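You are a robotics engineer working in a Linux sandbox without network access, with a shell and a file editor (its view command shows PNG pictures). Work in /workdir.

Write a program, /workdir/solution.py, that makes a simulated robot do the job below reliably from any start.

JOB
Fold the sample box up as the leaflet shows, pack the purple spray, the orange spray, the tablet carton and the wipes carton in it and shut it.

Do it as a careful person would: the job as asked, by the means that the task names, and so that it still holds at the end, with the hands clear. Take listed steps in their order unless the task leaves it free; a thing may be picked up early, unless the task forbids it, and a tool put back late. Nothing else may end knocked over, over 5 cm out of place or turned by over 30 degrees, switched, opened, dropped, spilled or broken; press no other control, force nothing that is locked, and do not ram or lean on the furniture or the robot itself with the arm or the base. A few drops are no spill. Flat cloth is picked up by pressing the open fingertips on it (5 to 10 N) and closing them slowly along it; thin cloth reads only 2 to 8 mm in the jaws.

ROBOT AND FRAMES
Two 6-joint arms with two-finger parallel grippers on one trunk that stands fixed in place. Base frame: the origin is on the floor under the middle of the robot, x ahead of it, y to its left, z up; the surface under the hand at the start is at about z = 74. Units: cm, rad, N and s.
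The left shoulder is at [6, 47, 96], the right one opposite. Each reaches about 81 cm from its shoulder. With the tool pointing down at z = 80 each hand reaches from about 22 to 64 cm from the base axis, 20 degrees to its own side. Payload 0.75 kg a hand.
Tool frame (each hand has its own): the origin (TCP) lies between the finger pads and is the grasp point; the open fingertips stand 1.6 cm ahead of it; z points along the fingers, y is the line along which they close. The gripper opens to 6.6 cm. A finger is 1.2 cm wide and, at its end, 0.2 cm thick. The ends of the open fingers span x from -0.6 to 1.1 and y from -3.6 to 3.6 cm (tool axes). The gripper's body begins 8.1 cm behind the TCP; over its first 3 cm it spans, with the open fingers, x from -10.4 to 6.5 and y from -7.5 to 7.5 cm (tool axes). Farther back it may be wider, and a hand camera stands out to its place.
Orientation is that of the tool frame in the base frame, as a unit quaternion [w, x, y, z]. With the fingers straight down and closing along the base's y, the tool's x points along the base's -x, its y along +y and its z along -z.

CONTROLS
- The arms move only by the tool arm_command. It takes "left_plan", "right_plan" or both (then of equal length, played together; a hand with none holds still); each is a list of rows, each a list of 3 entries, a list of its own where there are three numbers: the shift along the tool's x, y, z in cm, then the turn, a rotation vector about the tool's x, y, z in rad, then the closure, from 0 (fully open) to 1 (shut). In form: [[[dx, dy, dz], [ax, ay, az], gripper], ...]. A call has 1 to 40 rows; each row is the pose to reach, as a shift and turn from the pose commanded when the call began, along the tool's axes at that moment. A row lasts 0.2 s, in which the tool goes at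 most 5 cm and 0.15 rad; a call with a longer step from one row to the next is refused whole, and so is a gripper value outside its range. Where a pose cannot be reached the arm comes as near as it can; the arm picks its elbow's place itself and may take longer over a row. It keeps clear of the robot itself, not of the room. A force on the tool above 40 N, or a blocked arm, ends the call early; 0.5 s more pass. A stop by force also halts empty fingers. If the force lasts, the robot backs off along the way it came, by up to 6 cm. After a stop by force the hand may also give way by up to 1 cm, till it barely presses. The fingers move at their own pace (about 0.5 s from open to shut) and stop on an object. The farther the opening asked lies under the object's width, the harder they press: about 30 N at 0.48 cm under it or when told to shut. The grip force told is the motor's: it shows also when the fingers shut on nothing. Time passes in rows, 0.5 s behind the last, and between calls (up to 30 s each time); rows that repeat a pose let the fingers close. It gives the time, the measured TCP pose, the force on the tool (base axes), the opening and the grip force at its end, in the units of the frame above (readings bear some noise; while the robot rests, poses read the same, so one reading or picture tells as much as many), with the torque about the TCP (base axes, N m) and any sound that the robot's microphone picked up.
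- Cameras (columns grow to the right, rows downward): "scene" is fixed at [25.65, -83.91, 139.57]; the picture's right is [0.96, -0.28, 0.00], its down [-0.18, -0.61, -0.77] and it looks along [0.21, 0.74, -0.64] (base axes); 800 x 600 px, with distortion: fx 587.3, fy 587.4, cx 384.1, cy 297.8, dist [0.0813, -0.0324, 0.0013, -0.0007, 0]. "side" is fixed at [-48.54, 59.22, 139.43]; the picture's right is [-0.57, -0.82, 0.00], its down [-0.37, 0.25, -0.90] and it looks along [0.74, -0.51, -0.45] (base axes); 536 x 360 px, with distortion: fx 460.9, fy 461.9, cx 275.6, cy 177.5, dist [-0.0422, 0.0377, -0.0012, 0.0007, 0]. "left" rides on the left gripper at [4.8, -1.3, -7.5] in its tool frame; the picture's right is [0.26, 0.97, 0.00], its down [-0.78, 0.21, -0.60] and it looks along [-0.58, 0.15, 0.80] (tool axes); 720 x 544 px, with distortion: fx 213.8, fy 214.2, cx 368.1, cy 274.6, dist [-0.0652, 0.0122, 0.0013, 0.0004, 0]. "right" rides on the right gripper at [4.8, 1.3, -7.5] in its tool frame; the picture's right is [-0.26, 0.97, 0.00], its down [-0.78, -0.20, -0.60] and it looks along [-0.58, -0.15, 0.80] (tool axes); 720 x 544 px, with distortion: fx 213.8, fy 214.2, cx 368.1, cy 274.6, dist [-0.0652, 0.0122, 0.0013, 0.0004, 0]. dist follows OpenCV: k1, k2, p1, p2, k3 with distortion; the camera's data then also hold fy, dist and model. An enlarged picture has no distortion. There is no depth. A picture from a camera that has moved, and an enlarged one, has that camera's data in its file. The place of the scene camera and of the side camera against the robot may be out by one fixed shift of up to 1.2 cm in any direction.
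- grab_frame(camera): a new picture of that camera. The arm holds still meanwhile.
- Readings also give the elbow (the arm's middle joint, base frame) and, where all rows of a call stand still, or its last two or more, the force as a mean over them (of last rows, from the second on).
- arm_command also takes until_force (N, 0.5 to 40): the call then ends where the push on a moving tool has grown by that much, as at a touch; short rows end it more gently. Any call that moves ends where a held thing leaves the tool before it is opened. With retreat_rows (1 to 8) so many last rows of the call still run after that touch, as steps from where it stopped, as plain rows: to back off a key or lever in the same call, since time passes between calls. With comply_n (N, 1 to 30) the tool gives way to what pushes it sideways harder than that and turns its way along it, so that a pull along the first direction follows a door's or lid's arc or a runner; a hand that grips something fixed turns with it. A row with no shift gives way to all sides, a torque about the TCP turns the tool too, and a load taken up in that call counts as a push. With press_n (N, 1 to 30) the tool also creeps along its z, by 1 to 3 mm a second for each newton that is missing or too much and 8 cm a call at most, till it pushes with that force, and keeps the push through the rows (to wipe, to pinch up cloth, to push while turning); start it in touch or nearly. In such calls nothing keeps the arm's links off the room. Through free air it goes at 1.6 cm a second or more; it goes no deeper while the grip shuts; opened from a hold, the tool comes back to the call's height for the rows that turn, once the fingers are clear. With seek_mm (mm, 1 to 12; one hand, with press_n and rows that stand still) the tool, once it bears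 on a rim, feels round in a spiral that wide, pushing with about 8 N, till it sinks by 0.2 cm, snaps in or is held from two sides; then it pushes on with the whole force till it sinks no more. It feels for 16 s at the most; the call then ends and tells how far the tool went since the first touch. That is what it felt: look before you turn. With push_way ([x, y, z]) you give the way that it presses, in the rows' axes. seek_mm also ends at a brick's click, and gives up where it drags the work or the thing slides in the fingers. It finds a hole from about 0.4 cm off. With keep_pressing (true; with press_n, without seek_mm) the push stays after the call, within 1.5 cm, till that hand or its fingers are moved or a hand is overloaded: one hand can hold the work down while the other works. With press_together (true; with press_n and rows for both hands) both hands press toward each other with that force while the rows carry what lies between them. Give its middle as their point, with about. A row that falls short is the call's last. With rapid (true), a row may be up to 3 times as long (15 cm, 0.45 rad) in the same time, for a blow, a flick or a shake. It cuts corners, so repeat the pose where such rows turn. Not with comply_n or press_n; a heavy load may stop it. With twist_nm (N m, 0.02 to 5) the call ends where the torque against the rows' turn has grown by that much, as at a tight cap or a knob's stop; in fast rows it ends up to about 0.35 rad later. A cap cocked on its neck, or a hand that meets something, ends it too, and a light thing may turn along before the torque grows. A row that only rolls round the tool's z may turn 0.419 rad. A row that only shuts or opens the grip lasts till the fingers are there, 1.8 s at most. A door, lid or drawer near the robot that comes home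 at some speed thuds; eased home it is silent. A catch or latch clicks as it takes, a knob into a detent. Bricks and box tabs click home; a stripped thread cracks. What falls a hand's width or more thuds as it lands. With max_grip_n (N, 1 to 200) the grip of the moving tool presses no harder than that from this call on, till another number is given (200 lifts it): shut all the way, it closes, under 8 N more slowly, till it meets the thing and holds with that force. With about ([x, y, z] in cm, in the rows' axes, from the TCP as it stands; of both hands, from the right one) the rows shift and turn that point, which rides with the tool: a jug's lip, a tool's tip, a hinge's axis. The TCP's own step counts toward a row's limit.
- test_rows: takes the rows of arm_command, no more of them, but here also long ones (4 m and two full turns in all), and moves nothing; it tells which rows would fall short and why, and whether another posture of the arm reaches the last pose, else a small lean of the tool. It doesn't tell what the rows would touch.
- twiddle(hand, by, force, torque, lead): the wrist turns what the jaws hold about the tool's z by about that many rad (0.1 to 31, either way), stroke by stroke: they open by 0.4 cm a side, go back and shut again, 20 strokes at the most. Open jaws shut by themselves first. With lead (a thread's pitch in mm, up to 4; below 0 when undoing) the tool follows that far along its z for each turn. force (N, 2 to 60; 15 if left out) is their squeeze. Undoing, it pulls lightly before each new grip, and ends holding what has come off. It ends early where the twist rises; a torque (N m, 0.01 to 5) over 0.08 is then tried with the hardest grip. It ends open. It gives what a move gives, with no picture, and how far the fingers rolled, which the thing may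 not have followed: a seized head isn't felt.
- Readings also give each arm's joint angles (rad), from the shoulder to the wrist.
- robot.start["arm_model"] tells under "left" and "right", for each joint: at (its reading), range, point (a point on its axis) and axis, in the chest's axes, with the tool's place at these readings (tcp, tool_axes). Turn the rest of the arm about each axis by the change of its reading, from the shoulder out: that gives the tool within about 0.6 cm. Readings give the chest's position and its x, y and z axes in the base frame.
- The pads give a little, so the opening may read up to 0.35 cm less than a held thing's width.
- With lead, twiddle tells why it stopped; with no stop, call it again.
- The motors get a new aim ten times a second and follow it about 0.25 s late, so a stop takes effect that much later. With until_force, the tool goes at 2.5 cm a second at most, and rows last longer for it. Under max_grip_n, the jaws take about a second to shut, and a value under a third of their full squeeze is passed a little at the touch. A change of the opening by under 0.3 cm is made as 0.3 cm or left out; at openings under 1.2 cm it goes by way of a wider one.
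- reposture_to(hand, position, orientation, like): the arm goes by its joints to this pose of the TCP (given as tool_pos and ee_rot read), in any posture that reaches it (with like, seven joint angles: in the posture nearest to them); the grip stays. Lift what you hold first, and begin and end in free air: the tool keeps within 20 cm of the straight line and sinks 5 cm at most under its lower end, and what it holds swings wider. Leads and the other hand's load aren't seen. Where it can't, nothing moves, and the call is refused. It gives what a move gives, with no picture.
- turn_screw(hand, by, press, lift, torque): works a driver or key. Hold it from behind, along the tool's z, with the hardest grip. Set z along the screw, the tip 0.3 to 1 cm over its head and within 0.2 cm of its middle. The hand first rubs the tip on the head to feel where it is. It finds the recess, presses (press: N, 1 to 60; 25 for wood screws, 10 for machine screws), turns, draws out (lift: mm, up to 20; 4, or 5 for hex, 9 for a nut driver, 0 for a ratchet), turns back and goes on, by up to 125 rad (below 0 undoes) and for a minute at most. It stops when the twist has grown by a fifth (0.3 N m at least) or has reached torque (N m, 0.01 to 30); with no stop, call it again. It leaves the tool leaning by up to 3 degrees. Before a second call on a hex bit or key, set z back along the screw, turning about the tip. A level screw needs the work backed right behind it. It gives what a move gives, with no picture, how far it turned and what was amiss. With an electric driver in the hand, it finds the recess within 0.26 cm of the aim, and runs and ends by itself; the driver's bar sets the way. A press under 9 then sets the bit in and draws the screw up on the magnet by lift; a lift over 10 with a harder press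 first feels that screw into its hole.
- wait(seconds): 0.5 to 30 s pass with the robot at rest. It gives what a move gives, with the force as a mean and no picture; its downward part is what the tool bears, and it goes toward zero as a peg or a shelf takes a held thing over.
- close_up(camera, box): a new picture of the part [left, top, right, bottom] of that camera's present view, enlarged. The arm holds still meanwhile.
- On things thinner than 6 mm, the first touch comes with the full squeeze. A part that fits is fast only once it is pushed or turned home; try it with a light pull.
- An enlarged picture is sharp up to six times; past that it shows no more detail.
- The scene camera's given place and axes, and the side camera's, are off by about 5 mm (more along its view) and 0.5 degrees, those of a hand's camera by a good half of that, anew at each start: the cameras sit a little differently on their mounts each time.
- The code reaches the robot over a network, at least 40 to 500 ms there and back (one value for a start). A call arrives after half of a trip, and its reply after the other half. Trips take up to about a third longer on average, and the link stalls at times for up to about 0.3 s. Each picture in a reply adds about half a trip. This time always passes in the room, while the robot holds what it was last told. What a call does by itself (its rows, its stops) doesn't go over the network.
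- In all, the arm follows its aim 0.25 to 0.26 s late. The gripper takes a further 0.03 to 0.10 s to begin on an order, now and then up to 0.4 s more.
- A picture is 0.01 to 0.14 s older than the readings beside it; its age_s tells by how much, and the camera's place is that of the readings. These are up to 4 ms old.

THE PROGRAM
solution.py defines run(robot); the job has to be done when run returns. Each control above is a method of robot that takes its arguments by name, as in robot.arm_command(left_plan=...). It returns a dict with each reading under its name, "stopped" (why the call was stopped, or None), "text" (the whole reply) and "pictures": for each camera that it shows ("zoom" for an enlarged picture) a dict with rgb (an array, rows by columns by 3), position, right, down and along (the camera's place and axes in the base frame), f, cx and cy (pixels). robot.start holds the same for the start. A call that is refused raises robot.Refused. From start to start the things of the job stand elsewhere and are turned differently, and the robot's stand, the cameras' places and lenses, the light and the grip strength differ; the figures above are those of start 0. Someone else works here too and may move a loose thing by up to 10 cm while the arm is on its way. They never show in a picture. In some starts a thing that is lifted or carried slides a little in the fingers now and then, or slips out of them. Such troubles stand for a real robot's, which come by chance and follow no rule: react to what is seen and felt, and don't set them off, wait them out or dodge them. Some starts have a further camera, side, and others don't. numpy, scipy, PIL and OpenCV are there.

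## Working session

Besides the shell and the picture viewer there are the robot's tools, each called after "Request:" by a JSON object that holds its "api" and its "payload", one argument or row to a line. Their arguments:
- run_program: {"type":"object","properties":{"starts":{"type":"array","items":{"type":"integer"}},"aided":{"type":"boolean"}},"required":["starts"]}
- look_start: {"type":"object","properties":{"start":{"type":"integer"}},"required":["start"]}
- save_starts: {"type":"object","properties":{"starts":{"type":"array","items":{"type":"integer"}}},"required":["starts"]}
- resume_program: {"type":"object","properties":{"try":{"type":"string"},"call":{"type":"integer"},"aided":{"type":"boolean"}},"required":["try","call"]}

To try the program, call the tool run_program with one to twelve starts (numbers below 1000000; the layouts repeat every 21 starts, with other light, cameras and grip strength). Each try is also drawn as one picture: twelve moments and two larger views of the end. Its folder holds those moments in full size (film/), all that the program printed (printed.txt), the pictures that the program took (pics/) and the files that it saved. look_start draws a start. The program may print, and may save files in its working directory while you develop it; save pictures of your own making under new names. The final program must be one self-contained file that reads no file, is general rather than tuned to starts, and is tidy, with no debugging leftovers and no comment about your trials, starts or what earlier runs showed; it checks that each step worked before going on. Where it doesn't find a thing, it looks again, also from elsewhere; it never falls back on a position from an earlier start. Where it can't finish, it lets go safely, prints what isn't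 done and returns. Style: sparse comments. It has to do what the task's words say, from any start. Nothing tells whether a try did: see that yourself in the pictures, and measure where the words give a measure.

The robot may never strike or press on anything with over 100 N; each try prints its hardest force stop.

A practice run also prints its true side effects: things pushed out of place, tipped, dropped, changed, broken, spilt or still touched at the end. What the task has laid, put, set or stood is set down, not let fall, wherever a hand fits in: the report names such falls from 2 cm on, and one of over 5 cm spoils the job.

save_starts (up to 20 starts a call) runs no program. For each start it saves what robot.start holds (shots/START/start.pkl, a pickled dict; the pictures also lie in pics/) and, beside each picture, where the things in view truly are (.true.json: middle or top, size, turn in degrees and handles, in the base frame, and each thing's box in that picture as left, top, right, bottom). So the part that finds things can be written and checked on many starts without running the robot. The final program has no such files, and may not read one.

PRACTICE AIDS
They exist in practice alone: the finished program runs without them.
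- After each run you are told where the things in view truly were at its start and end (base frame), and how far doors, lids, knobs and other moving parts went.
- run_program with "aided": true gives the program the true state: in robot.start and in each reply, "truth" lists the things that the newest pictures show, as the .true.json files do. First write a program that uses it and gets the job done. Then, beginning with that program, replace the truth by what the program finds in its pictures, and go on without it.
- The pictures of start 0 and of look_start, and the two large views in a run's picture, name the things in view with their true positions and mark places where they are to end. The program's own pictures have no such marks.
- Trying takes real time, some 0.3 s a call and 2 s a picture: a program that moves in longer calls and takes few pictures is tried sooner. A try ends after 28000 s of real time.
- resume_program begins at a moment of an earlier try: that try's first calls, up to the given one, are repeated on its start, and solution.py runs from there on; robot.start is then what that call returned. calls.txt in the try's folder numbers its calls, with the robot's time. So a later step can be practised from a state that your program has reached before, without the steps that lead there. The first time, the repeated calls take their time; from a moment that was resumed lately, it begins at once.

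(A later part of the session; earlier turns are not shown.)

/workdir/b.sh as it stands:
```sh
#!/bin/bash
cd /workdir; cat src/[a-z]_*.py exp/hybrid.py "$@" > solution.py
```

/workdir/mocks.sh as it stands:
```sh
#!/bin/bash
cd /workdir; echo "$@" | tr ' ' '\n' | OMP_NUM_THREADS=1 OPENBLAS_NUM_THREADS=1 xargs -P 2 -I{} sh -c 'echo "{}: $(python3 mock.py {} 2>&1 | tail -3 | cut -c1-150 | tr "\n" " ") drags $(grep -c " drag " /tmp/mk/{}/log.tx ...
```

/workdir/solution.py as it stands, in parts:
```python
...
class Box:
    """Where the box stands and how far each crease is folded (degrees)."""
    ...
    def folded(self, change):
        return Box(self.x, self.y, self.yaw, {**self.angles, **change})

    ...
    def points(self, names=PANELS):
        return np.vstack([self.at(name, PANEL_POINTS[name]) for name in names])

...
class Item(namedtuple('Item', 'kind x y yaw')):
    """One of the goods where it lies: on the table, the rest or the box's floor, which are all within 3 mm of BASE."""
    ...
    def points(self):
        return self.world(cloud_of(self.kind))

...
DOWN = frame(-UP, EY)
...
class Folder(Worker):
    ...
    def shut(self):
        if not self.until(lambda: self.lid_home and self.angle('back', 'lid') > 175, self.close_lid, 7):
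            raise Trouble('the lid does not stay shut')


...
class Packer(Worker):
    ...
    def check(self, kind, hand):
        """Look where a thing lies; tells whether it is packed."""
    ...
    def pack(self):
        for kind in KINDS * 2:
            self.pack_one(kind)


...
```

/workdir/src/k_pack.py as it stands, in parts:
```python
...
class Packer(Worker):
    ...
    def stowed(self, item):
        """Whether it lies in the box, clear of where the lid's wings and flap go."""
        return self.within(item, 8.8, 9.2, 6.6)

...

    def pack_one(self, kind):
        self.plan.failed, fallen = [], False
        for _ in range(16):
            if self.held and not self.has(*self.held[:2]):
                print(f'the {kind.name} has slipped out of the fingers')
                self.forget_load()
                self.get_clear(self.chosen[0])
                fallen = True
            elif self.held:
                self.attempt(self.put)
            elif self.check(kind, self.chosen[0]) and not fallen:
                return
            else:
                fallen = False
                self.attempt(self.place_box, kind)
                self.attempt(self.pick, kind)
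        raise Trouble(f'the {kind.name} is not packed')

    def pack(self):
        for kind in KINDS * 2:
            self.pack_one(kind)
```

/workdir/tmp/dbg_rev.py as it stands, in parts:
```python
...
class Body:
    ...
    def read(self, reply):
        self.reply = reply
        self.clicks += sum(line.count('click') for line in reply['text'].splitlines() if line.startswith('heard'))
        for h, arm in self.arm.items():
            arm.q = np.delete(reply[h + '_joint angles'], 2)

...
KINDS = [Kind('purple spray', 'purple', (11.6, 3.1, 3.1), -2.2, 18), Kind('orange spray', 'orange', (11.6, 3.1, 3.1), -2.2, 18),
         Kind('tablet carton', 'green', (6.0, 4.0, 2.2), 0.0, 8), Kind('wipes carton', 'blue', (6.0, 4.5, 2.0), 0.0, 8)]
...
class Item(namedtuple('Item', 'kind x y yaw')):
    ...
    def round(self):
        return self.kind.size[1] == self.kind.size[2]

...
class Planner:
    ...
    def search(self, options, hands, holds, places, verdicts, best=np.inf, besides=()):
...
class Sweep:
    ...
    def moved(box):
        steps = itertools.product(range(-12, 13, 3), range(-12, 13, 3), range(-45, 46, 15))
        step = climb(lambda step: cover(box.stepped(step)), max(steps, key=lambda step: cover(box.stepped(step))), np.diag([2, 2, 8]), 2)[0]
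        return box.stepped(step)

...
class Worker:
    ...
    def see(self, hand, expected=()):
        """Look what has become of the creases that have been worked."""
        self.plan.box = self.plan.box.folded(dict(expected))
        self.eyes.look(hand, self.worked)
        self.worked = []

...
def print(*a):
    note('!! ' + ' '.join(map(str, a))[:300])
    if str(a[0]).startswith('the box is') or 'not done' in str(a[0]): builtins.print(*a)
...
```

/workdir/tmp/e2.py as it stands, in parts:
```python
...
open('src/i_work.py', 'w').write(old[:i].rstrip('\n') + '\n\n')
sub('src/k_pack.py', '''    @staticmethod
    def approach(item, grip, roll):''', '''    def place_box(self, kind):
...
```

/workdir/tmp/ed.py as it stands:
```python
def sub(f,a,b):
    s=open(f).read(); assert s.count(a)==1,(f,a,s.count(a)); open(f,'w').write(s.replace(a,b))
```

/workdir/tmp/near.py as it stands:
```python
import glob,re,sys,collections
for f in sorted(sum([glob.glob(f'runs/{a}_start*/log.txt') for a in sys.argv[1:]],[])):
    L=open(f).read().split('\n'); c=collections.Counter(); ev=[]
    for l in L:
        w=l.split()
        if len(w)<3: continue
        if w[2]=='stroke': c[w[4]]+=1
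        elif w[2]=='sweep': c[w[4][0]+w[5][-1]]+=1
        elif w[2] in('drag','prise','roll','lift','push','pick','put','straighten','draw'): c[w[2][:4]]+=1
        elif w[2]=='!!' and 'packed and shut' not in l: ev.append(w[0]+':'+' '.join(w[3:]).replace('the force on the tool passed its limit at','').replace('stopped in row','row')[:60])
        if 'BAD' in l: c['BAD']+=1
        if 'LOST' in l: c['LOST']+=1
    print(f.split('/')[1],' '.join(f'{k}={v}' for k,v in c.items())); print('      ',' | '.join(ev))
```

```bash
cd /workdir; cp tmp/final_123.py solution.py; python3 tmp/near.py 125; n=$(grep -n " pick " runs/125_start128/log.txt | head -1 | cut -d: -f1); tail -n +$n runs/125_start128/log.txt | cut -c1-170 | grep -v "miss " | head -120
```

```text
125_start128 drag=8 side-=6 side+=6 f+=1 f-=1 r+=2 r-=1 stra=4 pris=1 roll=1 wing+=3 wing-=4 flap=3 lift=1 pick=8 put=5 push=7 BAD=1
       1299:the tablet carton is not in the grip | 1327:the tablet carton is not in the grip | 1538:no hand can get there | 1549:no hand can get there | 1636:no hand can get there | 1647:no hand can get there | 1728:no hand can get there | 1739:no hand can get there | 1769:there is no card under the left hand | 1808:no hand can get there | 1819:no hand can get there | 1894:no hand can get there | 1905:no hand can get there | 1984:no hand can get there | 1995:no hand can get there | 2071:the lid does not stay shut; not done: shutting it
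125_start131 drag=16 side-=7 side+=8 f+=1 f-=1 r+=2 r-=1 stra=4 pris=1 roll=1 wing+=5 wing-=4 flap=4 lift=1 pick=5 put=5 BAD=1 push=1
       194:row 15 (left hand):  40 N, of 21 | 657:row 22 (right hand):  40 N, of 22
125_start144 drag=10 side-=7 side+=6 f+=1 f-=1 r+=1 r-=1 stra=4 pris=1 roll=1 wing+=4 wing-=4 flap=3 lift=1 pick=4 put=4 push=1
       277:row 19 (right hand):  40 N, of 24
125_start145 side-=6 drag=11 side+=7 f+=1 f-=1 r+=2 r-=1 stra=4 pris=1 roll=1 wing+=4 wing-=4 flap=3 lift=1 pick=5 put=4 push=1
       1431:the wipes carton is not between the fingers
125_start153 drag=12 side-=6 side+=6 f+=1 f-=1 r+=2 r-=1 stra=4 pris=1 roll=1 wing+=3 wing-=4 flap=3 lift=1 pick=6 put=5 push=1
       450:row 24 (right hand):  42 N, of 25
125_start158 drag=14 side-=8 side+=6 f+=1 f-=1 r+=2 r-=1 stra=3 pris=2 roll=1 wing+=3 wing-=4 flap=3 lift=1 pick=6 put=4 push=1
       213:row 4 (right hand):  40 N, of 5 | 353:row 2 (right hand):  40 N, of 7 | 356:row 1 (right hand):  40 N, of 28 | 811:row 15 (left hand):  40 N, of 17 | 1516:the wipes carton is not between the fingers
125_start166 side-=7 drag=11 side+=7 f+=1 f-=1 r+=2 r-=1 stra=3 pris=1 roll=1 wing+=6 wing-=4 flap=3 lift=1 pick=4 put=4 push=1
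       995:row 17 (right hand):  40 N, of 23
125_start174 drag=10 side-=6 side+=6 f+=1 f-=1 r+=2 r-=1 stra=4 pris=1 roll=1 wing+=3 wing-=4 flap=3 lift=1 pick=6 put=5 push=1
       
1198 1246 pick left purple spray (Grip(spin=0, lean=0, along=0, width=3.1), 0) | err -0.8,0.4,0 true 37.3,22.3,76.1,87 tilt 90
1201 1249   between True | err -0.9,0.4,2 true 37.3,22.3,76.1,87 tilt 90
1205 1254   gripped 2.94 16.4N [-0.14  0.35] | err -0.5,0.5,0 true 37.0,22.2,76.2,87 tilt 90
1212 1261    look 2 [ 0.08 -0.04  0.36] {'rim': -5} | (38.6,4.3,0) 
1215 1264 put [-0.07 -5.74  0.3 ] -0 cost 0.2 op 2.94 | err -0.3,-0.1,-0 true 38.2,-1.3,82.9,0 tilt 90
1221 1267   down -0.01 off [0.02 0.26] [0.02 0.11] op 2.94 | err -0.2,-0.3,-0 true 38.1,-1.1,75.8,0 tilt 90
1226 1271   check purple spray True [-0.24 -5.3   0.3 ] 0 | err -0.3,0.1,0 true 38.1,-1.1,75.8,0 tilt 90
1227 1271   check orange spray False [ 0.5  17.47  0.3 ] 171 | err -4.9,-0.1,84 true 43.4,21.9,76.1,87 tilt 90
1238 1285 pick left orange spray (Grip(spin=0, lean=0, along=0, width=3.1), 0) | err -0.9,0.3,1 true 43.4,21.9,76.1,87 tilt 90
1246 1300 pick left orange spray (Grip(spin=0, lean=0, along=0, width=3.1), 0) | err -0.9,0.3,2 true 43.4,21.9,76.1,87 tilt 90
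1249 1302   between True | err -0.8,0.5,0 true 43.4,21.9,76.1,87 tilt 90
1253 1308   gripped 2.96 15.8N [-0.17  0.26] | err -0.6,0.3,2 true 43.1,21.9,76.2,87 tilt 90
1262 1320    look 2 [ 0.08 -0.04  0.26] {'rim': -5} | (38.6,4.3,0) 
1265 1323 put [ 0.01 -1.46  0.3 ] -180 cost 8.8 op 2.96 | err -1.1,-0.1,2 true 39.1,3.0,82.9,178 tilt 91
1271 1326   down 0.02 off [-0.13  0.24] [0.1  0.14] op 2.96 | err -1.0,-0.2,2 true 39.0,3.1,75.8,178 tilt 90
1276 1330   check orange spray True [ 0.06 -1.14  0.3 ] 179 | err -1.0,-0.1,1 true 39.0,3.3,75.8,178 tilt 90
1278 1330   check tablet carton False [24.37  7.94  0.3 ] 93 | err -0.8,-0.1,-1 true 63.2,12.3,75.1,94 tilt 0
1290 1343 pick left tablet carton (Grip(spin=90, lean=-34, along=1.2, width=6.0), -10) | err -0.9,0.2,1 true 63.2,12.3,75.1,94 tilt 0
1293 1346   between True | err -0.7,0.1,-1 true 63.9,12.0,75.2,94 tilt 3
1297 1354   gripped 0.0 14.5N [0.3  0.11] | err -2.1,2.8,-1 true 64.4,9.7,75.1,96 tilt 0
1299 1357 !! the tablet carton is not in the grip
1308 1363    look 3 [0.07 0.1  0.45] {'rim': -7, 'inner': 5} | (38.6,4.3,0) 
1309 1363   check tablet carton False [25.32  5.47  0.3 ] 95 | err -0.6,0.2,-2 true 63.9,9.8,75.1,96 tilt 0
1318 1371 pick left tablet carton (Grip(spin=270, lean=-34, along=1.2, width=6.0), -20) | err -0.7,0.2,1 true 63.9,9.8,75.1,96 tilt 0
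1321 1373   between True | err -0.6,0.1,-2 true 63.9,9.8,75.1,96 tilt 0
1325 1395   gripped 3.68 7.5N [ 0.74 -0.06] | err -1.3,1.3,3 true 64.5,8.7,75.1,94 tilt 0
1327 1407 !! the tablet carton is not in the grip
1336 1413    look 3 [0.07 0.09 0.43] {'rim': -8, 'inner': 6} | (38.6,4.3,0) 
1337 1413   check tablet carton False [25.85  4.08  0.3 ] 94 | err -0.7,0.2,-0 true 64.5,8.3,75.1,94 tilt 0
1346 1420 pick left tablet carton (Grip(spin=270, lean=-46, along=-1.2, width=6.0), -10) | err -0.7,0.1,1 true 64.5,8.3,75.1,94 tilt 0
1349 1422   between True | err -0.6,-0.1,-7 true 64.5,8.4,75.1,94 tilt 0
1353 1427   gripped 6.16 5.8N [ 0.22 -0.16] | err -0.8,0.1,1 true 64.6,8.3,75.1,94 tilt 0
1362 1442    look 2 [-0.02 -0.06  0.29] {'rim': -7, 'inner': 5} | (38.6,4.3,0) 
1365 1444 put [15.06 13.72  0.3 ] 0 cost 21.1 op 6.16 | err -0.3,0.4,1 true 53.3,17.6,82.2,-1 tilt 10
1371 1448   down -0.77 off [ 0.07 -0.13] [-0.15 -0.07] op 5.92 | err -0.5,0.5,-1 true 53.5,17.5,75.1,1 tilt 0
1377 1452   check tablet carton False [14.74 13.06  0.3 ] -4 | err -0.8,-0.2,-6 true 53.5,17.5,75.1,1 tilt 0
1387 1462 pick left tablet carton (Grip(spin=0, lean=-12, along=0, width=4.0), 0) | err -0.8,0.0,-0 true 53.5,17.5,75.1,1 tilt 0
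1390 1464   between True | err -0.8,-0.2,-3 true 53.5,17.5,75.1,1 tilt 0
1394 1471   gripped 3.92 7.3N [ 0.32 -0.11] | err -0.9,0.1,-0 true 53.6,17.4,75.2,1 tilt 0
1401 1477    look 2 [-0.03 -0.1   0.48] {'rim': -6, 'inner': 6} | (38.6,4.3,0) 
1404 1480 put [3.72 3.67 0.3 ] -90 cost 0.2 op 3.92 | err -0.7,0.2,-1 true 42.3,7.8,81.4,-89 tilt 0
1410 1484   down 0.42 off [0.17 0.09] [ 0.35 -0.33] op 3.92 | err -0.9,1.8,-0 true 42.5,6.2,75.4,-90 tilt 0
1415 1487   check tablet carton True [3.88 1.75 0.3 ] 90 | err -0.7,-0.2,0 true 42.5,6.2,75.4,-90 tilt 0
1417 1487   check wipes carton False [24.33 16.7   0.3 ] 16 | err -0.8,-0.2,3 true 63.0,21.2,75.0,13 tilt 0
1427 1497 pick left wipes carton (Grip(spin=0, lean=-24, along=0, width=4.5), 0) | err -0.9,0.0,-1 true 63.0,21.2,75.0,13 tilt 0
1430 1499   between True | err -0.7,-0.0,1 true 63.0,21.2,75.0,13 tilt 0
1434 1506   gripped 4.4 6.4N [-0.32  0.22] | err -0.9,-0.4,0 true 63.0,21.6,75.1,12 tilt 0
1441 1514    look 2 [-0.08  0.05  0.14] {'rim': -7, 'inner': 5} | (38.8,4.1,0) 
1444 1516 put [-3.87  3.93  0.3 ] 90 cost 0.3 op 4.4 | err -0.8,-0.4,1 true 35.0,8.6,82.2,89 tilt 0
1450 1520   down 0.49 off [0.22 0.03] [ 0.41 -0.35] op 4.44 | err -1.1,1.3,1 true 35.3,6.9,76.6,89 tilt 28
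1455 1524   check wipes carton True [-3.61  3.02  0.3 ] 90 | err -0.7,0.3,0 true 35.1,7.0,75.3,90 tilt 0
1462 1528   check purple spray True [ 0.29 -7.21  0.3 ] 1 | err -0.3,-0.3,-0 true 38.6,-2.7,75.9,1 tilt 90
1463 1528   check orange spray True [ 0.54 -3.62  0.3 ] 177 | err -0.8,0.1,-1 true 39.4,0.5,75.9,177 tilt 90
1464 1528   check tablet carton True [4.04 0.96 0.3 ] 91 | err -0.6,0.1,-0 true 42.7,5.1,75.4,-89 tilt 0
1465 1528   check wipes carton True [-3.61  2.77  0.3 ] 90 | err -0.7,0.0,0 true 35.1,7.0,75.3,90 tilt 0
1468 1528    look 3 [0.17 0.01 0.34] {'rim': -5, 'inner': 11, 'fore ear+': -4} | (39.0,2.9,1) back=25 lid=-1 flap=60
1477 1544    look 1 [-0.03  0.06  1.16] {'rim': -7, 'inner': 9, 'fore ear+': -4} | (39.0,2.9,1) 
1483 1548 push 0 -45 0 -46 | (39.0,2.9,1) back=25 lid=-1 flap=60 rear ear+=90 rear ear-=88 wing+=88 wing-=90
1496 1562   ajar 84456 | (39.2,2.7,1) back=90 lid=61 flap=60 side+=89 side-=89 wing+=88 wing-=90
1502 1571   caught | (39.2,2.8,1) back=90 lid=62 flap=60
1504 1573   tuck [ 0.    0.   -0.08] | (39.2,2.9,1) back=90 lid=65 flap=104
1506 1575   tuck [ 0.    0.   -0.04] | (39.2,2.9,0) back=90 lid=78 flap=101
1508 1578   rolled | (39.2,3.0,1) back=88 lid=88 flap=91
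1512 1580   pressed 1.29 | (39.2,2.9,1) back=87 lid=88 flap=90 wing+=88 wing-=90
1525 1603    look 2 [-0.17 -0.27  0.16] {'inner': 14, 'flap': -4, 'side-': 5} | (39.3,2.9,1) lid=88
1536 1622    look 5 [-0.06 -0.2   0.18] {'inner': 13, 'flap': -28} | (39.3,2.9,1) back=87 lid=88 flap=90
1538 1622 !! no hand can get there
1547 1631    look 3 [-0.06  0.06  0.09] {'inner': 13, 'flap': -28} | (39.3,2.9,1) 
1549 1631 !! no hand can get there
1558 1637    look 3 [-0.04  0.21  0.17] {'inner': 13, 'flap': -28} | (39.3,2.9,1) 
1571 1650    look 3 [0.01 0.05 0.31] {'inner': 12, 'flap': -29} | (39.3,2.9,1) 
1577 1655 push 0 -55 0 -46 | (39.3,2.9,1) back=87 lid=88 flap=90 rear ear+=89 rear ear-=89 wing+=88 wing-=90
1590 1662   ajar -36033 | (39.4,2.7,0) back=87 lid=88 flap=90 side+=89 side-=89 wing+=88 wing-=90
1596 1670   caught | (39.4,2.8,1) back=87 lid=88 flap=90
1598 1672   tuck [ 0.    0.   -0.03] | (39.4,3.3,0) back=87 lid=88 flap=90
1600 1674   tuck [ 0.    0.   -0.54] | (39.4,3.3,1) back=87 lid=88 flap=90
1602 1675   tuck [ 0.    0.   -0.53] | (39.4,3.3,1) back=87 lid=88 flap=90
1604 1676   tuck [ 0.    0.   -0.48] | (39.4,3.3,0) back=87 lid=88 flap=90
1606 1678   rolled | (39.4,3.3,0) back=87 lid=88 flap=90
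1610 1680   pressed 1.31 | (39.5,3.2,0) back=87 lid=88 flap=90 wing+=88 wing-=90
1623 1704    look 2 [-0.12 -0.1   0.69] {'inner': 14, 'flap': -4} | (39.6,3.1,0) lid=88
1634 1723    look 5 [ 0.   -0.07  0.64] {'front': 6, 'inner': 12, 'flap': -28} | (39.6,3.1,0) back=87 lid=88 flap=90
1636 1723 !! no hand can get there
1645 1733    look 3 [0.02 0.27 0.56] {'inner': 12, 'flap': -27} | (39.6,3.1,0) 
1647 1733 !! no hand can get there
1656 1739    look 3 [0.04 0.38 0.6 ] {'front': 4, 'inner': 12, 'lid': 4, 'flap': -27} | (39.6,3.1,0) 
1667 1753    look 1 [0.1  0.32 1.13] {'front': 4, 'inner': 12, 'flap': -27, 'rear ear-': -4} | (39.6,3.1,0) 
1673 1757 push -12 -55 0 -46 | (39.6,3.1,0) back=87 lid=88 flap=90 rear ear+=89 rear ear-=89 wing+=88 wing-=90
1686 1764   ajar -37737 | (39.7,2.9,0) back=87 lid=88 flap=90 side+=89 side-=89 wing+=88 wing-=90
1692 1772   caught | (39.7,3.4,0) back=87 lid=88 flap=90
1694 1774   tuck [ 0.    0.   -0.03] | (39.7,3.8,0) back=87 lid=88 flap=90
1696 1776   tuck [ 0.    0.   -0.58] | (39.7,3.8,0) back=87 lid=88 flap=90
1698 1777   tuck [ 0.    0.   -0.46] | (39.7,3.8,0) back=87 lid=88 flap=90
1700 1778   tuck [ 0.    0.   -0.46] | (39.7,3.8,0) back=87 lid=88 flap=90
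1702 1780   rolled | (39.7,4.1,-1) back=87 lid=88 flap=90
1706 1782   pressed 1.36 | (39.7,4.1,-1) back=87 lid=88 flap=90 wing+=88 wing-=90
1719 1806    look 2 [-0.11 -0.15  0.32] {'front': 4, 'inner': 14, 'flap': -4} | (39.7,4.2,-1) lid=88
1726 1816    look 4 [-0.1   0.04  0.5 ] {'front': 5, 'inner': 12, 'flap': -78, 'rear ear+': -4, 'rear ear-': -4} | (39.7,4.2,-1) back=87 lid=88 flap=90
1728 1816 !! no hand can get there
1737 1824    look 3 [-0.08  0.39  0.23] {'front': 5, 'inner': 12, 'back': -6, 'lid': 6, 'flap': -75, 'rear ear+': -4, 'rear ear-': -5} | (39.7,4.2,-1) 
1739 1824 !! no hand can get there
1748 1830    look 3 [-0.08  0.43  0.23] {'front': 5, 'inner': 12, 'back': -7, 'lid': 7, 'flap': -73, 'rear ear+': -4, 'rear ear-': -5} | (39.7,4.2,-1) 
1757 1840    look 1 BAD [-0.47  0.55  1.89] {'front': 7, 'inner': 13, 'lid': 9, 'flap': -71, 'side-': 4, 'rear ear+': -4, 'rear ear-': -5} | (39.7,4.2,-1) 
1763 1844 push -24 -55 0 -46 | (39.7,4.2,-1) back=87 lid=88 flap=90 rear ear+=89 rear ear-=89 wing+=88 wing-=90
1769 1848 !! there is no card under the left hand
1782 1859    look 4 [-0.02 -0.07  0.5 ] {'front': 7, 'inner': 12, 'flap': -38, 'rear ear-': -6} | (39.7,4.2,-1) back=87 lid=88 flap=90
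1806 1900    look 9 [-0.07 -0.11  0.32] {'inner': 11, 'flap': -49, 'side-': 5, 'rear ear-': -6} | (39.7,4.2,-1) back=87 lid=88 flap=90
1808 1900 !! no hand can get there
1817 1909    look 3 [-0.12  0.01  0.15] {'inner': 9, 'flap': -47, 'rear ear-': -6} | (39.7,4.2,-1) 
1819 1909 !! no hand can get there
1828 1915    look 3 [-0.1   0.11  0.14] {'inner': 9, 'flap': -44, 'rear ear+': -4, 'rear ear-': -7} | (39.7,4.2,-1) 
1837 1925    look 1 [0.04 0.29 0.86] {'inner': 9, 'flap': -44, 'rear ear+': -4, 'rear ear-': -7} | (39.7,4.2,-1) 
1843 1928 push 0 -55 0 -46 | (39.7,4.2,-1) back=87 lid=88 flap=90 rear ear+=89 rear ear-=89 wing+=88 wing-=90
1856 1936   ajar -39316 | (39.8,4.0,-1) back=87 lid=88 flap=90 side+=89 side-=89 wing+=88 wing-=90
1862 1945   caught | (39.8,4.2,-1) back=87 lid=88 flap=90
1864 1947   tuck [ 0.    0.   -0.05] | (39.7,4.8,-2) back=87 lid=88 flap=90
1866 1949   tuck [ 0.    0.   -0.55] | (39.7,4.8,-2) back=87 lid=88 flap=90
1868 1950   tuck [ 0.    0.   -0.47] | (39.7,4.8,-2) back=87 lid=88 flap=90
1870 1951   tuck [ 0.    0.   -0.45] | (39.7,4.7,-2) back=87 lid=88 flap=90
1872 1953   rolled | (39.8,5.5,-2) back=87 lid=88 flap=90
```

```bash
cd /workdir; grep -n "def locate" -A32 src/h_eyes.py; grep -n "def watch_goods" -A16 src/h_eyes.py;  grep -n "def clutter" -A8 src/h_eyes.py; cat > tmp/chk.py <<'EOF'
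import glob,re,numpy as np
n=0;worst=[];fronts=[]
for f in sorted(glob.glob('runs/1[0-2]*_start*/log.txt')):
    box=None; seen=set(); L=open(f).read().split('\n')
    for i,l in enumerate(L):
        m=re.search(r'check (\w+ \w+) (True|False) \[(.*?)\] (\S+) \| err (\S+),(\S+),(\S+) true',l)
        if m:
            k=m.group(1)
            if k in seen:
                n+=1
                if m.group(2)=='False' or abs(float(m.group(5)))>1.6 or abs(float(m.group(6)))>1.0 or abs(float(m.group(7)))>12: worst.append(f.split('/')[1]+l[:130])
            if m.group(2)=='True': seen.add(k)
        if re.search(r' push -?\d',l) and seen:
            q=re.search(r'\| \(([-\d.]+),([-\d.]+),([-\d.]+)\)',l); 
            if not q: break
            x,y,yaw=map(float,q.groups()); c,s=np.cos(np.radians(yaw)),np.sin(np.radians(yaw))
            for k,(a,b) in {'tablet carton':(4,6),'wipes carton':(4.5,6)}.items():
                t=[re.search(r'true (\S+),(\S+),\S+,(\S+) tilt',z) for z in L[:i] if 'check '+k in z][-1]
                if not t: continue
                gx,gy,gyaw=map(float,t.groups()); d=np.radians(gyaw-yaw)
                fronts.append((round(-(gx-x)*s+(gy-y)*c+abs(np.sin(d))*b/2+abs(np.cos(d))*a/2,1),f.split('/')[1],k[0]))
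            break
print(n,len(worst)); print('\n'.join(worst)); print(sorted(fronts)[-14:]); print(np.percentile([a[0] for a in fronts],[10,50,90]))
EOF
python3 tmp/chk.py
```

```text
312:    def locate(self, kind, hand):
313-        """Where that thing is now; it is looked for with every camera, and then from above."""
314-        views = itertools.chain((self.view(camera) for camera in (hand, *self.fixed, other(hand))),
315-                                self.views_from_above(HANDS[0], [self.plan.box.origin] + [
316-                                    np.array([x, y, TABLE]) for x, y in ((36, 20), (54, 22), (66, 20), (52, 2), (34, 4))]))
317-        item = next(filter(None, (spot([view], kind) for view in views)), None)
318-        if not item:
319-            raise Trouble(f'the {kind.name} is not to be seen')
320-        return item
321-
322-
309:    def watch_goods(self):
310-        self.note_goods([self.view(camera) for camera in [*list(self.fixed)[:1], HANDS[0]]])
311-
312-    def locate(self, kind, hand):
313-        """Where that thing is now; it is looked for with every camera, and then from above."""
314-        views = itertools.chain((self.view(camera) for camera in (hand, *self.fixed, other(hand))),
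315-                                self.views_from_above(HANDS[0], [self.plan.box.origin] + [
316-                                    np.array([x, y, TABLE]) for x, y in ((36, 20), (54, 22), (66, 20), (52, 2), (34, 4))]))
317-        item = next(filter(None, (spot([view], kind) for view in views)), None)
318-        if not item:
319-            raise Trouble(f'the {kind.name} is not to be seen')
320-        return item
321-
322-
266:    def clutter(self):
267-        """The goods that are packed or held, whose edges could be taken for the box's."""
268-        return [item.points() for item in self.plan.contents()] + [
269-            load * 1.2 @ self.body.pose(hand).R.T + self.body.pose(hand).p for hand, load in self.body.load.items()]
270-
271-    def views(self, hand):
272-        view = self.view(hand)
273-        view.slack = (0.06, 0.002)
274-        yield view
320 3
114_start991547 1806   check purple spray True [ 2.09 -5.    0.3 ] -154 | err 1.6,0.8,-154 true 32.8,-4.9,75.8,12 tilt 90
124_start1381380 1676   check purple spray True [ 0.22 -2.76  0.3 ] -19 | err 0.2,2.6,160 true 31.0,-5.7,75.9,180 tilt 90
124_start1381381 1676   check orange spray True [-0.42  0.09  0.3 ] 18 | err 0.0,1.5,22 true 30.5,-1.8,75.9,-4 tilt 90
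[(np.float64(5.6), '104_start60', 'w'), (np.float64(5.6), '104_start61', 't'), (np.float64(5.6), '112_start72', 'w'), (np.float64(5.6), '112_start80', 't'), (np.float64(5.6), '113_start82', 'w'), (np.float64(5.6), '113_start88', 'w'), (np.float64(5.6), '122_start105', 't'), (np.float64(5.6), '124_start138', 'w'), (np.float64(5.6), '125_start153', 't'), (np.float64(5.7), '102_start43', 'w'), (np.float64(5.7), '102_start49', 'w'), (np.float64(5.7), '113_start84', 'w'), (np.float64(5.8), '112_start72', 't'), (np.float64(7.2), '125_start128', 'w')]
[4.6  5.1  5.59]
```

```bash
cd /workdir; cat > tmp/e126.py <<'EOF'
from ed import sub
sub('src/k_pack.py', """    def pack_one(self, kind):
        self.plan.failed, fallen = [], False
        for _ in range(16):
""", """    def pack_one(self, kind):
        \"\"\"Tells whether the thing had to be moved.\"\"\"
        self.plan.failed, fallen = [], False
        for steps in range(16):
""")
sub('src/k_pack.py', """ and not fallen:
                return
""", """ and not fallen:
                return steps > 0
""")
sub('src/k_pack.py', """        for kind in KINDS * 2:
            self.pack_one(kind)
""", """        \"\"\"Setting a thing down may shift the box or the others, so all are gone over till none has to be moved.\"\"\"
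        for _ in range(4):
            if not any([self.pack_one(kind) for kind in KINDS]):
                return
            self.see(self.chosen[0])
""")
EOF
PYTHONPATH=tmp python3 tmp/e126.py; cat mkres.py; ls -t tmp/*.py | head -20 | tr '\n' ' '; grep -l "packer" tmp/b*.py tmp/r*.py exp/*.py 2>/dev/null | head; sed -n '1445,1470p' runs/125_start128/calls.txt | tr '\n' ';'
```

```text
"""mkres.py RUN_DIR body.py : solution.py that restores the survey's results and runs body(folder, packer, eyes)"""
import sys,subprocess,base64,pickle,json
from tmp.d import *
d='runs/'+sys.argv[1]
S=[e for e in load(d) if e['what']=='survey'][0]
lens={os.path.basename(p)[4:-4]:picture(p) for p in sorted(glob.glob(d+'/pics/000_*.png'))}
start=pickle.load(open(f"shots/{int(sys.argv[1].split('start')[1])%21}/start.pkl",'rb'))
white={c:white_of(p).tolist() for c,p in lens.items()}
mount={}
for hand in HANDS:
    R,p=Rotation.from_quat(np.roll(start[hand+'_ee_rot'],-1)).as_matrix(),start['pictures'][hand]
    mount[hand]=((R.T@camera_axes(p)).tolist(),(np.subtract(p['position'],start[hand+'_tool_pos'])@R).tolist())
st=dict(lens={c:dict(f=p['f'],cx=p['cx'],cy=p['cy'],shape=p['rgb'].shape) for c,p in lens.items()},white=white,mount=mount,
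        errors={h:v.tolist() for h,v in S['errors'].items()},fixed={c:(R.tolist(),t.tolist()) for c,(R,t) in S['fixed'].items()},
        home=[float(S['home'][k]) for k in('x','y','yaw')],true=[float(S['truth'][k]) for k in('x','y','yaw')],edge=float(S['edge']))
open('tmp/res_tail.py','w').write(f'\nSTATE = {st!r}\n'+open('exp/resume.py').read()+open(sys.argv[2]).read())
subprocess.run(['./b.sh','tmp/res_tail.py'])
tmp/e126.py tmp/chk.py tmp/dbg_rev.py tmp/e125.py tmp/x_order.py tmp/peelstat3.py tmp/near.py tmp/ends.py tmp/e124.py tmp/peelstat2.py tmp/peelstat.py tmp/final_123.py tmp/final.py tmp/fuzz_solution.py tmp/t103.py tmp/lib.py tmp/e2.py tmp/sol_122.py tmp/deaf.py tmp/e1.py tmp/body_far.py
tmp/body_shut.py
tmp/res_tail.py
1445 1516.2 s test_rows;1446 1517.8 s arm_command;1447 1517.8 s test_rows;1448 1519.2 s arm_command;1449 1519.2 s test_rows;1450 1520.4 s arm_command;1451 1520.5 s test_rows;1452 1522.9 s arm_command;1453 1522.9 s test_rows;1454 1523.9 s arm_command;1455 1523.9 s grab_frame;1456 1524.2 s grab_frame;1457 1524.4 s grab_frame;1458 1524.7 s grab_frame;1459 1525.8 s reposture_to;1460 1525.8 s test_rows;1461 1527.6 s arm_command;1462 1527.6 s grab_frame;1463 1527.9 s grab_frame;1464 1528.2 s grab_frame;1465 1528.5 s grab_frame;1466 1528.7 s grab_frame;1467 1528.9 s close_up;1468 1530.9 s close_up;1469 1534.2 s grab_frame;1470 1534.4 s grab_frame;
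```

```bash
cd /workdir; cat exp/resume.py; cat tmp/body_shut.py; cat tmp/body_far.py
```

```text
def run(robot):
    global SPY
    SPY = Spy(robot); S = STATE
    SPY.start = SPY.wait(seconds=0.5)
    eyes = Eyes.__new__(Eyes); plan = eyes.plan = Planner(Body(SPY)); eyes.body, eyes.robot = plan.body, SPY
    eyes.lens = {c: dict(p, rgb=np.zeros(p['shape'], 'u1')) for c, p in S['lens'].items()}
    eyes.white = {c: np.array(v, 'f4') for c, v in S['white'].items()}
    eyes.mount, eyes.fixed = [{c: tuple(map(np.array, v)) for c, v in S[k].items()} for k in ('mount', 'fixed')]
    eyes.errors, eyes.rest = {h: np.array(v) for h, v in S['errors'].items()}, {}
    for h in HANDS: plan.body.arm[h].calibrate(eyes.errors[h])
    plan.home, eyes.true_home, plan.table_edge = Box(*S['home']), Box(*S['true']), S['edge']
    for c in (*eyes.fixed, *HANDS): SPY.grab_frame(camera=c)
    t = true_box(); plan.box = Box(*(np.array([t.x, t.y, t.yaw]) + eyes.bias), t.angles)
    note('resumed ' + brief(t))
    try: body(Folder(eyes), Packer(eyes), eyes)
    except Exception:
        import traceback
        note('CRASH ' + traceback.format_exc()); builtins.print('CRASH', traceback.format_exc().splitlines()[-1])
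plain_note, ABORTS = note, ['  caught']
def note(text, *a, **k):
    plain_note(text, *a, **k)
    if ABORTS and text.startswith(ABORTS[0]):
        ABORTS.pop(0); raise Stopped('forced abort')
def body(folder, packer, eyes):
    eyes.plan.box = eyes.plan.box.folded({'wing+': 86, 'wing-': 90, 'flap': 63, 'fore ear+': 90, 'fore ear-': 90}); eyes.watch_goods()
    for kind in KINDS: packer.check(kind, 'left')
    folder.shut()
    print('the box is folded, packed and shut')
def body(folder, packer, eyes):
    plan, kind = eyes.plan, KINDS[2]
    eyes.watch_goods()
    def where():
        item = eyes.locate(kind, 'left'); d = np.hypot(item.x - 6, item.y - 47); note(f'{kind.name} {d:.1f}', item=item); return item, d
    item, d = where()
    for _ in range(3):
        packer.attempt(packer.draw_near, item)
        item, d = where()
        if d < 71: break
    packer.attempt(packer.pick, kind)
    note(f'held {bool(packer.held)}')
    if packer.held: packer.attempt(packer.put, False)
```

```bash
cd /workdir; grep -n "def note_goods" -A16 src/h_eyes.py; cat > tmp/body_repack.py <<'EOF'
def body(folder, packer, eyes):
    plan = eyes.plan
    eyes.rest = {KINDS[0]: Item(KINDS[0], 37.3, 22.3, 87).points(), KINDS[1]: Item(KINDS[1], 43.4, 22, 87).points()}
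    b = plan.box; plan.box = Box(b.x - 0.2, b.y + 1.2, b.yaw, b.angles).folded({'wing+': 88, 'wing-': 90, 'flap': 60, 'fore ear+': 90, 'fore ear-': 90})
    for kind in KINDS: packer.check(kind, 'left')
    packer.chosen = ('left', DOWN); folder.tabs_home = True
    packer.see('left')
    packer.pack()
    folder.shut()
    print('the box is folded, packed and shut')
EOF
PYTHONPATH=$PYTHONPATH:. python3 mkres.py 125_start128 tmp/body_repack.py; tail -3 solution.py
```

```text
299:    def note_goods(self, views):
300-        """Bring the goods that are not yet packed up to date, as far as these views show them."""
301-        plan = self.plan
302-        for kind in KINDS:
303-            item = None if kind in plan.packed else spot(views, kind)
304-            if item:
305-                plan.goods[kind] = item
306-                self.rest.setdefault(kind, item.ground() if item.round else NOTHING)
307-        plan.things = np.vstack([NOTHING, *self.rest.values(), *(item.ground() for item in plan.goods.values())])
308-
309-    def watch_goods(self):
310-        self.note_goods([self.view(camera) for camera in [*list(self.fixed)[:1], HANDS[0]]])
311-
312-    def locate(self, kind, hand):
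313-        """Where that thing is now; it is looked for with every camera, and then from above."""
314-        views = itertools.chain((self.view(camera) for camera in (hand, *self.fixed, other(hand))),
315-                                self.views_from_above(HANDS[0], [self.plan.box.origin] + [
    packer.pack()
    folder.shut()
    print('the box is folded, packed and shut')
```

Request:
{"api": "resume_program", "payload": {
  "try": "125_start128",
  "call": 1455,
  "aided": true
}}

```text
start 128: the program ran to its end; ended at 1634 s after 121 calls; force stops 0; side effects: none; picture: runs/126_start128/film.png
truly, at the start (base frame, cm): sample box middle [44.7, -5.1, 74.1], turned -178.0 degrees; purple spray middle [37.3, 22.3, 76.1], turned -3.0 degrees; sample box inside top [44.7, -5.3, 74.3], turned -178.0 degrees; orange spray middle [43.7, 22.0, 76.1], turned -3.0 degrees; tablet carton middle [63.2, 12.3, 75.1], turned 94.0 degrees; wipes carton middle [63.0, 21.2, 75.0], turned 13.0 degrees; sample box right side middle [32.7, -5.5, 74.1], turned to 0.0 degrees (shut 90.0, open 0.0); bottle rest middle [40.4, 22.1, 74.6], turned -3.0 degrees; sample box right back ear middle [33.0, -16.0, 74.1], turned to 0.0 degrees (shut 90.0, open 0.0); sample box right front ear middle [32.4, 5.3, 74.1], turned to -0.0 degrees (shut 90.0, open 0.0); sample box inner wall middle [44.3, 10.9, 74.1], turned to 0.0 degrees (shut 90.0, open 0.0); sample box back wall middle [45.0, -15.7, 74.1], turned to -0.0 degrees (shut 90.0, open 0.0); sample box right lid wing middle [34.3, -26.4, 74.1], turned to 0.0 degrees (shut 90.0, open 0.0); sample box wall top middle [44.4, 8.2, 74.1], turned to -0.0 degrees (shut 90.0, open 0.0); sample box front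 wall middle [44.5, 5.4, 74.1], turned to -0.0 degrees (shut 90.0, open 0.0); sample box lid middle [45.3, -25.7, 74.1], turned to 0.0 degrees (shut 90.0, open 0.0)
truly, at the end (base frame, cm): sample box middle [39.1, 2.9, 74.1], turned -179.0 degrees; purple spray middle [38.7, -2.7, 75.9], turned -89.0 degrees; sample box inside top [39.1, 2.7, 74.3], turned -179.0 degrees; orange spray middle [39.4, 0.5, 75.9], turned 87.0 degrees; tablet carton middle [42.8, 5.0, 75.4], turned -89.0 degrees; wipes carton middle [35.3, 5.1, 75.3], turned 90.0 degrees; bottle rest middle [39.9, 22.0, 74.6], turned -3.0 degrees; sample box right front ear middle [32.2, 10.6, 76.6], turned to 89.6 degrees (shut 90.0, open 0.0); sample box wall top middle [39.0, 10.7, 79.0], turned to 79.6 degrees (shut 90.0, open 0.0); sample box front wall middle [39.0, 11.1, 76.6], turned to 89.5 degrees (shut 90.0, open 0.0); sample box inner wall middle [39.0, 10.4, 76.7], turned to 99.4 degrees (shut 90.0, open 0.0); sample box lid flap middle [39.0, 10.0, 76.6], turned to 87.4 degrees (shut 90.0, open 0.0); sample box right back ear middle [32.2, -5.1, 76.6], turned to 89.5 degrees (shut 90.0, open 0.0); sample box left front ear middle [45.7, 10.8, 76.6], turned to 89.6 degrees (shut 90.0, open 0.0); sample box back wall middle [39.2, -5.3, 76.6], turned to 88.8 degrees (shut 90.0, open 0.0); sample box right side middle [29.4, 2.7, 76.6], turned to 89.3 degrees (shut 90.0, open 0.0)
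truly, parts that move: sample box right side turns from 90 (shut) to 0 (open) degrees: 0 at the start, 0 to 161.1 on the way, 89.3 at the end; sample box right back ear turns from 90 (shut) to 0 (open) degrees: 0 at the start, -78.3 to 169.6 on the way, 89.5 at the end; sample box right front ear turns from 90 (shut) to 0 (open) degrees: -0 at the start, -78.3 to 170.9 on the way, 89.6 at the end; sample box inner wall turns from 90 (shut) to 0 (open) degrees: 0 at the start, 0 to 109.7 on the way, 99.4 at the end; sample box back wall turns from 90 (shut) to 0 (open) degrees: -0 at the start, -0.1 to 90.5 on the way, 88.8 at the end; sample box right lid wing turns from 90 (shut) to 0 (open) degrees: 0 at the start, 0 to 166.5 on the way, 90.1 at the end; sample box wall top turns from 90 (shut) to 0 (open) degrees: -0 at the start, -0 to 97.7 on the way, 79.6 at the end; sample box front wall turns from 90 (shut) to 0 (open) degrees: -0 at the start, -2.1 to 90.6 on the way, 89.5 at the end
the box is folded, packed and shut
```

```bash
cd /workdir; cp tmp/final_123.py solution.py; cut -c1-150 runs/126_start128/log.txt | grep -v "miss " | head -32; grep -B3 -A3 BAD runs/125_start131/log.txt | cut -c1-170
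```

```text
   4 1525 resumed (39.0,2.9,1) front=90 rim=80 inner=99 back=25 side+=89 side-=89 fore ear+=90 fore ear-=90 rear ear+=90 rear ear-=88
  11 1529   check purple spray True [ 0.01 -7.03  0.3 ] 1 | err -0.4,-0.1,0 true 38.6,-2.7,75.9,1 tilt 90
  12 1529   check orange spray True [ 0.4  -3.68  0.3 ] 176 | err -0.8,0.0,0 true 39.4,0.5,75.9,177 tilt 90
  13 1529   check tablet carton True [3.99 0.9  0.3 ] 91 | err -0.6,0.0,0 true 42.7,5.1,75.4,-89 tilt 0
  14 1529   check wipes carton True [-3.67  2.89  0.3 ] 89 | err -0.7,0.0,0 true 35.1,7.0,75.3,90 tilt 0
  15 1529    look 1 [ 0.33  0.1  -0.54] {'inner': 4, 'wing+': 88, 'wing-': 90} | (39.0,2.9,1) 
  16 1529   check purple spray True [-0.44 -5.8   0.3 ] 1 | err -0.4,-0.0,-0 true 38.6,-2.7,75.9,1 tilt 90
  17 1529   check orange spray True [-0.1  -2.54  0.3 ] 177 | err -0.9,0.0,0 true 39.4,0.5,75.9,177 tilt 90
  18 1529   check tablet carton True [3.44 2.09 0.3 ] 92 | err -0.6,0.1,1 true 42.7,5.1,75.4,-89 tilt 0
  19 1529   check wipes carton False [-4.22  3.93  0.3 ] 90 | err -0.7,0.0,0 true 35.1,7.0,75.3,90 tilt 0
  28 1537 pick left wipes carton (Grip(spin=0, lean=0, along=0, width=4.5), 0) | err -0.6,0.0,1 true 35.1,7.0,75.3,90 tilt 0
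  31 1539   between True | err -0.7,0.1,2 true 35.1,7.0,75.3,90 tilt 0
  35 1545   gripped 4.4 6.8N [-0.08  0.44] | err -0.5,0.0,-0 true 35.0,7.0,75.3,91 tilt 0
  42 1548    look 2 [ 0.05 -0.06  0.32] {'wing+': 86, 'wing-': 90} | (39.0,2.9,1) 
  45 1551 put [-3.36  3.61  0.3 ] 89 cost 0.0 op 4.4 | err -0.3,0.1,-1 true 35.2,6.4,81.8,91 tilt 1
  51 1554   down 0.06 off [-0.12  0.11] [ 0.07 -0.23] op 4.42 | err -0.4,1.4,-0 true 35.3,5.1,75.3,90 tilt 0
  56 1558   check wipes carton True [-3.64  2.28  0.3 ] 91 | err -0.6,0.1,2 true 35.3,5.1,75.3,90 tilt 0
  57 1558    look 1 [-0.02  0.43  0.81] {'front': 4, 'inner': 6, 'wing+': 86, 'wing-': 90} | (39.1,2.9,1) 
  58 1558   check purple spray True [-0.34 -6.03  0.3 ] 0 | err -0.4,0.1,0 true 38.6,-2.7,75.9,1 tilt 90
  59 1558   check orange spray True [ 0.1  -2.87  0.3 ] 175 | err -0.8,0.1,-1 true 39.4,0.5,75.9,177 tilt 90
  60 1558   check tablet carton True [3.79 1.65 0.3 ] 90 | err -0.7,0.1,0 true 42.8,5.1,75.4,-89 tilt 0
  61 1558   check wipes carton True [-3.66  1.78  0.3 ] 89 | err -0.6,0.0,1 true 35.3,5.1,75.3,90 tilt 0
  64 1558    look 3 [-0.01  0.1   0.41] {'wing+': 86, 'wing-': 90} | (39.1,2.9,1) back=25 lid=0 flap=60
  73 1575    look 1 [-0.18  0.02  1.03] {'rim': -5} | (39.1,2.9,1) 
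  79 1579 push 0 -45 0 -46 | (39.1,2.9,1) back=25 lid=-1 flap=60 rear ear+=90 rear ear-=88 wing+=88 wing-=90
  92 1593   ajar 90762 | (39.1,2.8,1) back=90 lid=60 flap=60 side+=89 side-=89 wing+=88 wing-=90
  98 1601   caught | (39.1,2.8,1) back=90 lid=62 flap=62
 100 1604   tuck [0. 0. 0.] | (39.0,2.9,1) back=90 lid=66 flap=106
 102 1606   tuck [-0.  0.  0.] | (39.1,2.9,1) back=90 lid=78 flap=100
 104 1608   rolled | (39.1,3.0,1) back=89 lid=88 flap=92
 108 1610   pressed 0.09 | (39.1,3.0,1) back=89 lid=92 flap=88 wing+=88 wing-=90
 121 1634    look 2 [-0.15 -0.22  0.32] {'rim': -5, 'lid': -6, 'side-': 6} | (39.1,2.9,1) lid=93
1608 2012   between True | err -0.3,0.3,2 true 47.0,24.6,76.1,82 tilt 90
1610 2015    miss left 0.24 [-0.14 -0.07]
1612 2019   gripped 2.95 17.6N [-0.3  0.1] | err 0.3,0.1,1 true 46.5,24.7,76.2,82 tilt 90
1621 2032    look 2 BAD [0.08 0.79 0.36] {'rim': -6} | (34.7,8.7,0) 
1624 2036 put [ 1.63 -2.23  0.3 ] 180 cost 8.9 op 2.95 | err -0.3,-1.1,1 true 36.6,8.3,83.1,179 tilt 91
1630 2040   down -0.26 off [0.   0.18] [-0.08  0.29] op 2.95 | err -0.1,-1.2,0 true 36.4,8.4,75.8,180 tilt 90
1635 2044   check orange spray True [ 1.49 -1.06  0.3 ] 180 | err -0.3,-0.2,0 true 36.4,8.6,75.8,180 tilt 90
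```

```bash
cd /workdir; sed -i 's/return self.within(item, 8.8, 9.2, 6.6)/return self.within(item, 8.8, 9.2, 6.45)/' src/k_pack.py; grep -n "6.45" src/k_pack.py; ./b.sh; ./mocks.sh 0 6 | cut -c1-140
```

```text
20:        return self.within(item, 8.8, 9.2, 6.45)
6: the box is folded, packed and shut mock ok 1665.5999999999988 661  drags 9 puts 5 !! 1
0: the box is folded, packed and shut mock ok 1573.5999999999995 618  drags 6 puts 4 !! 1
```

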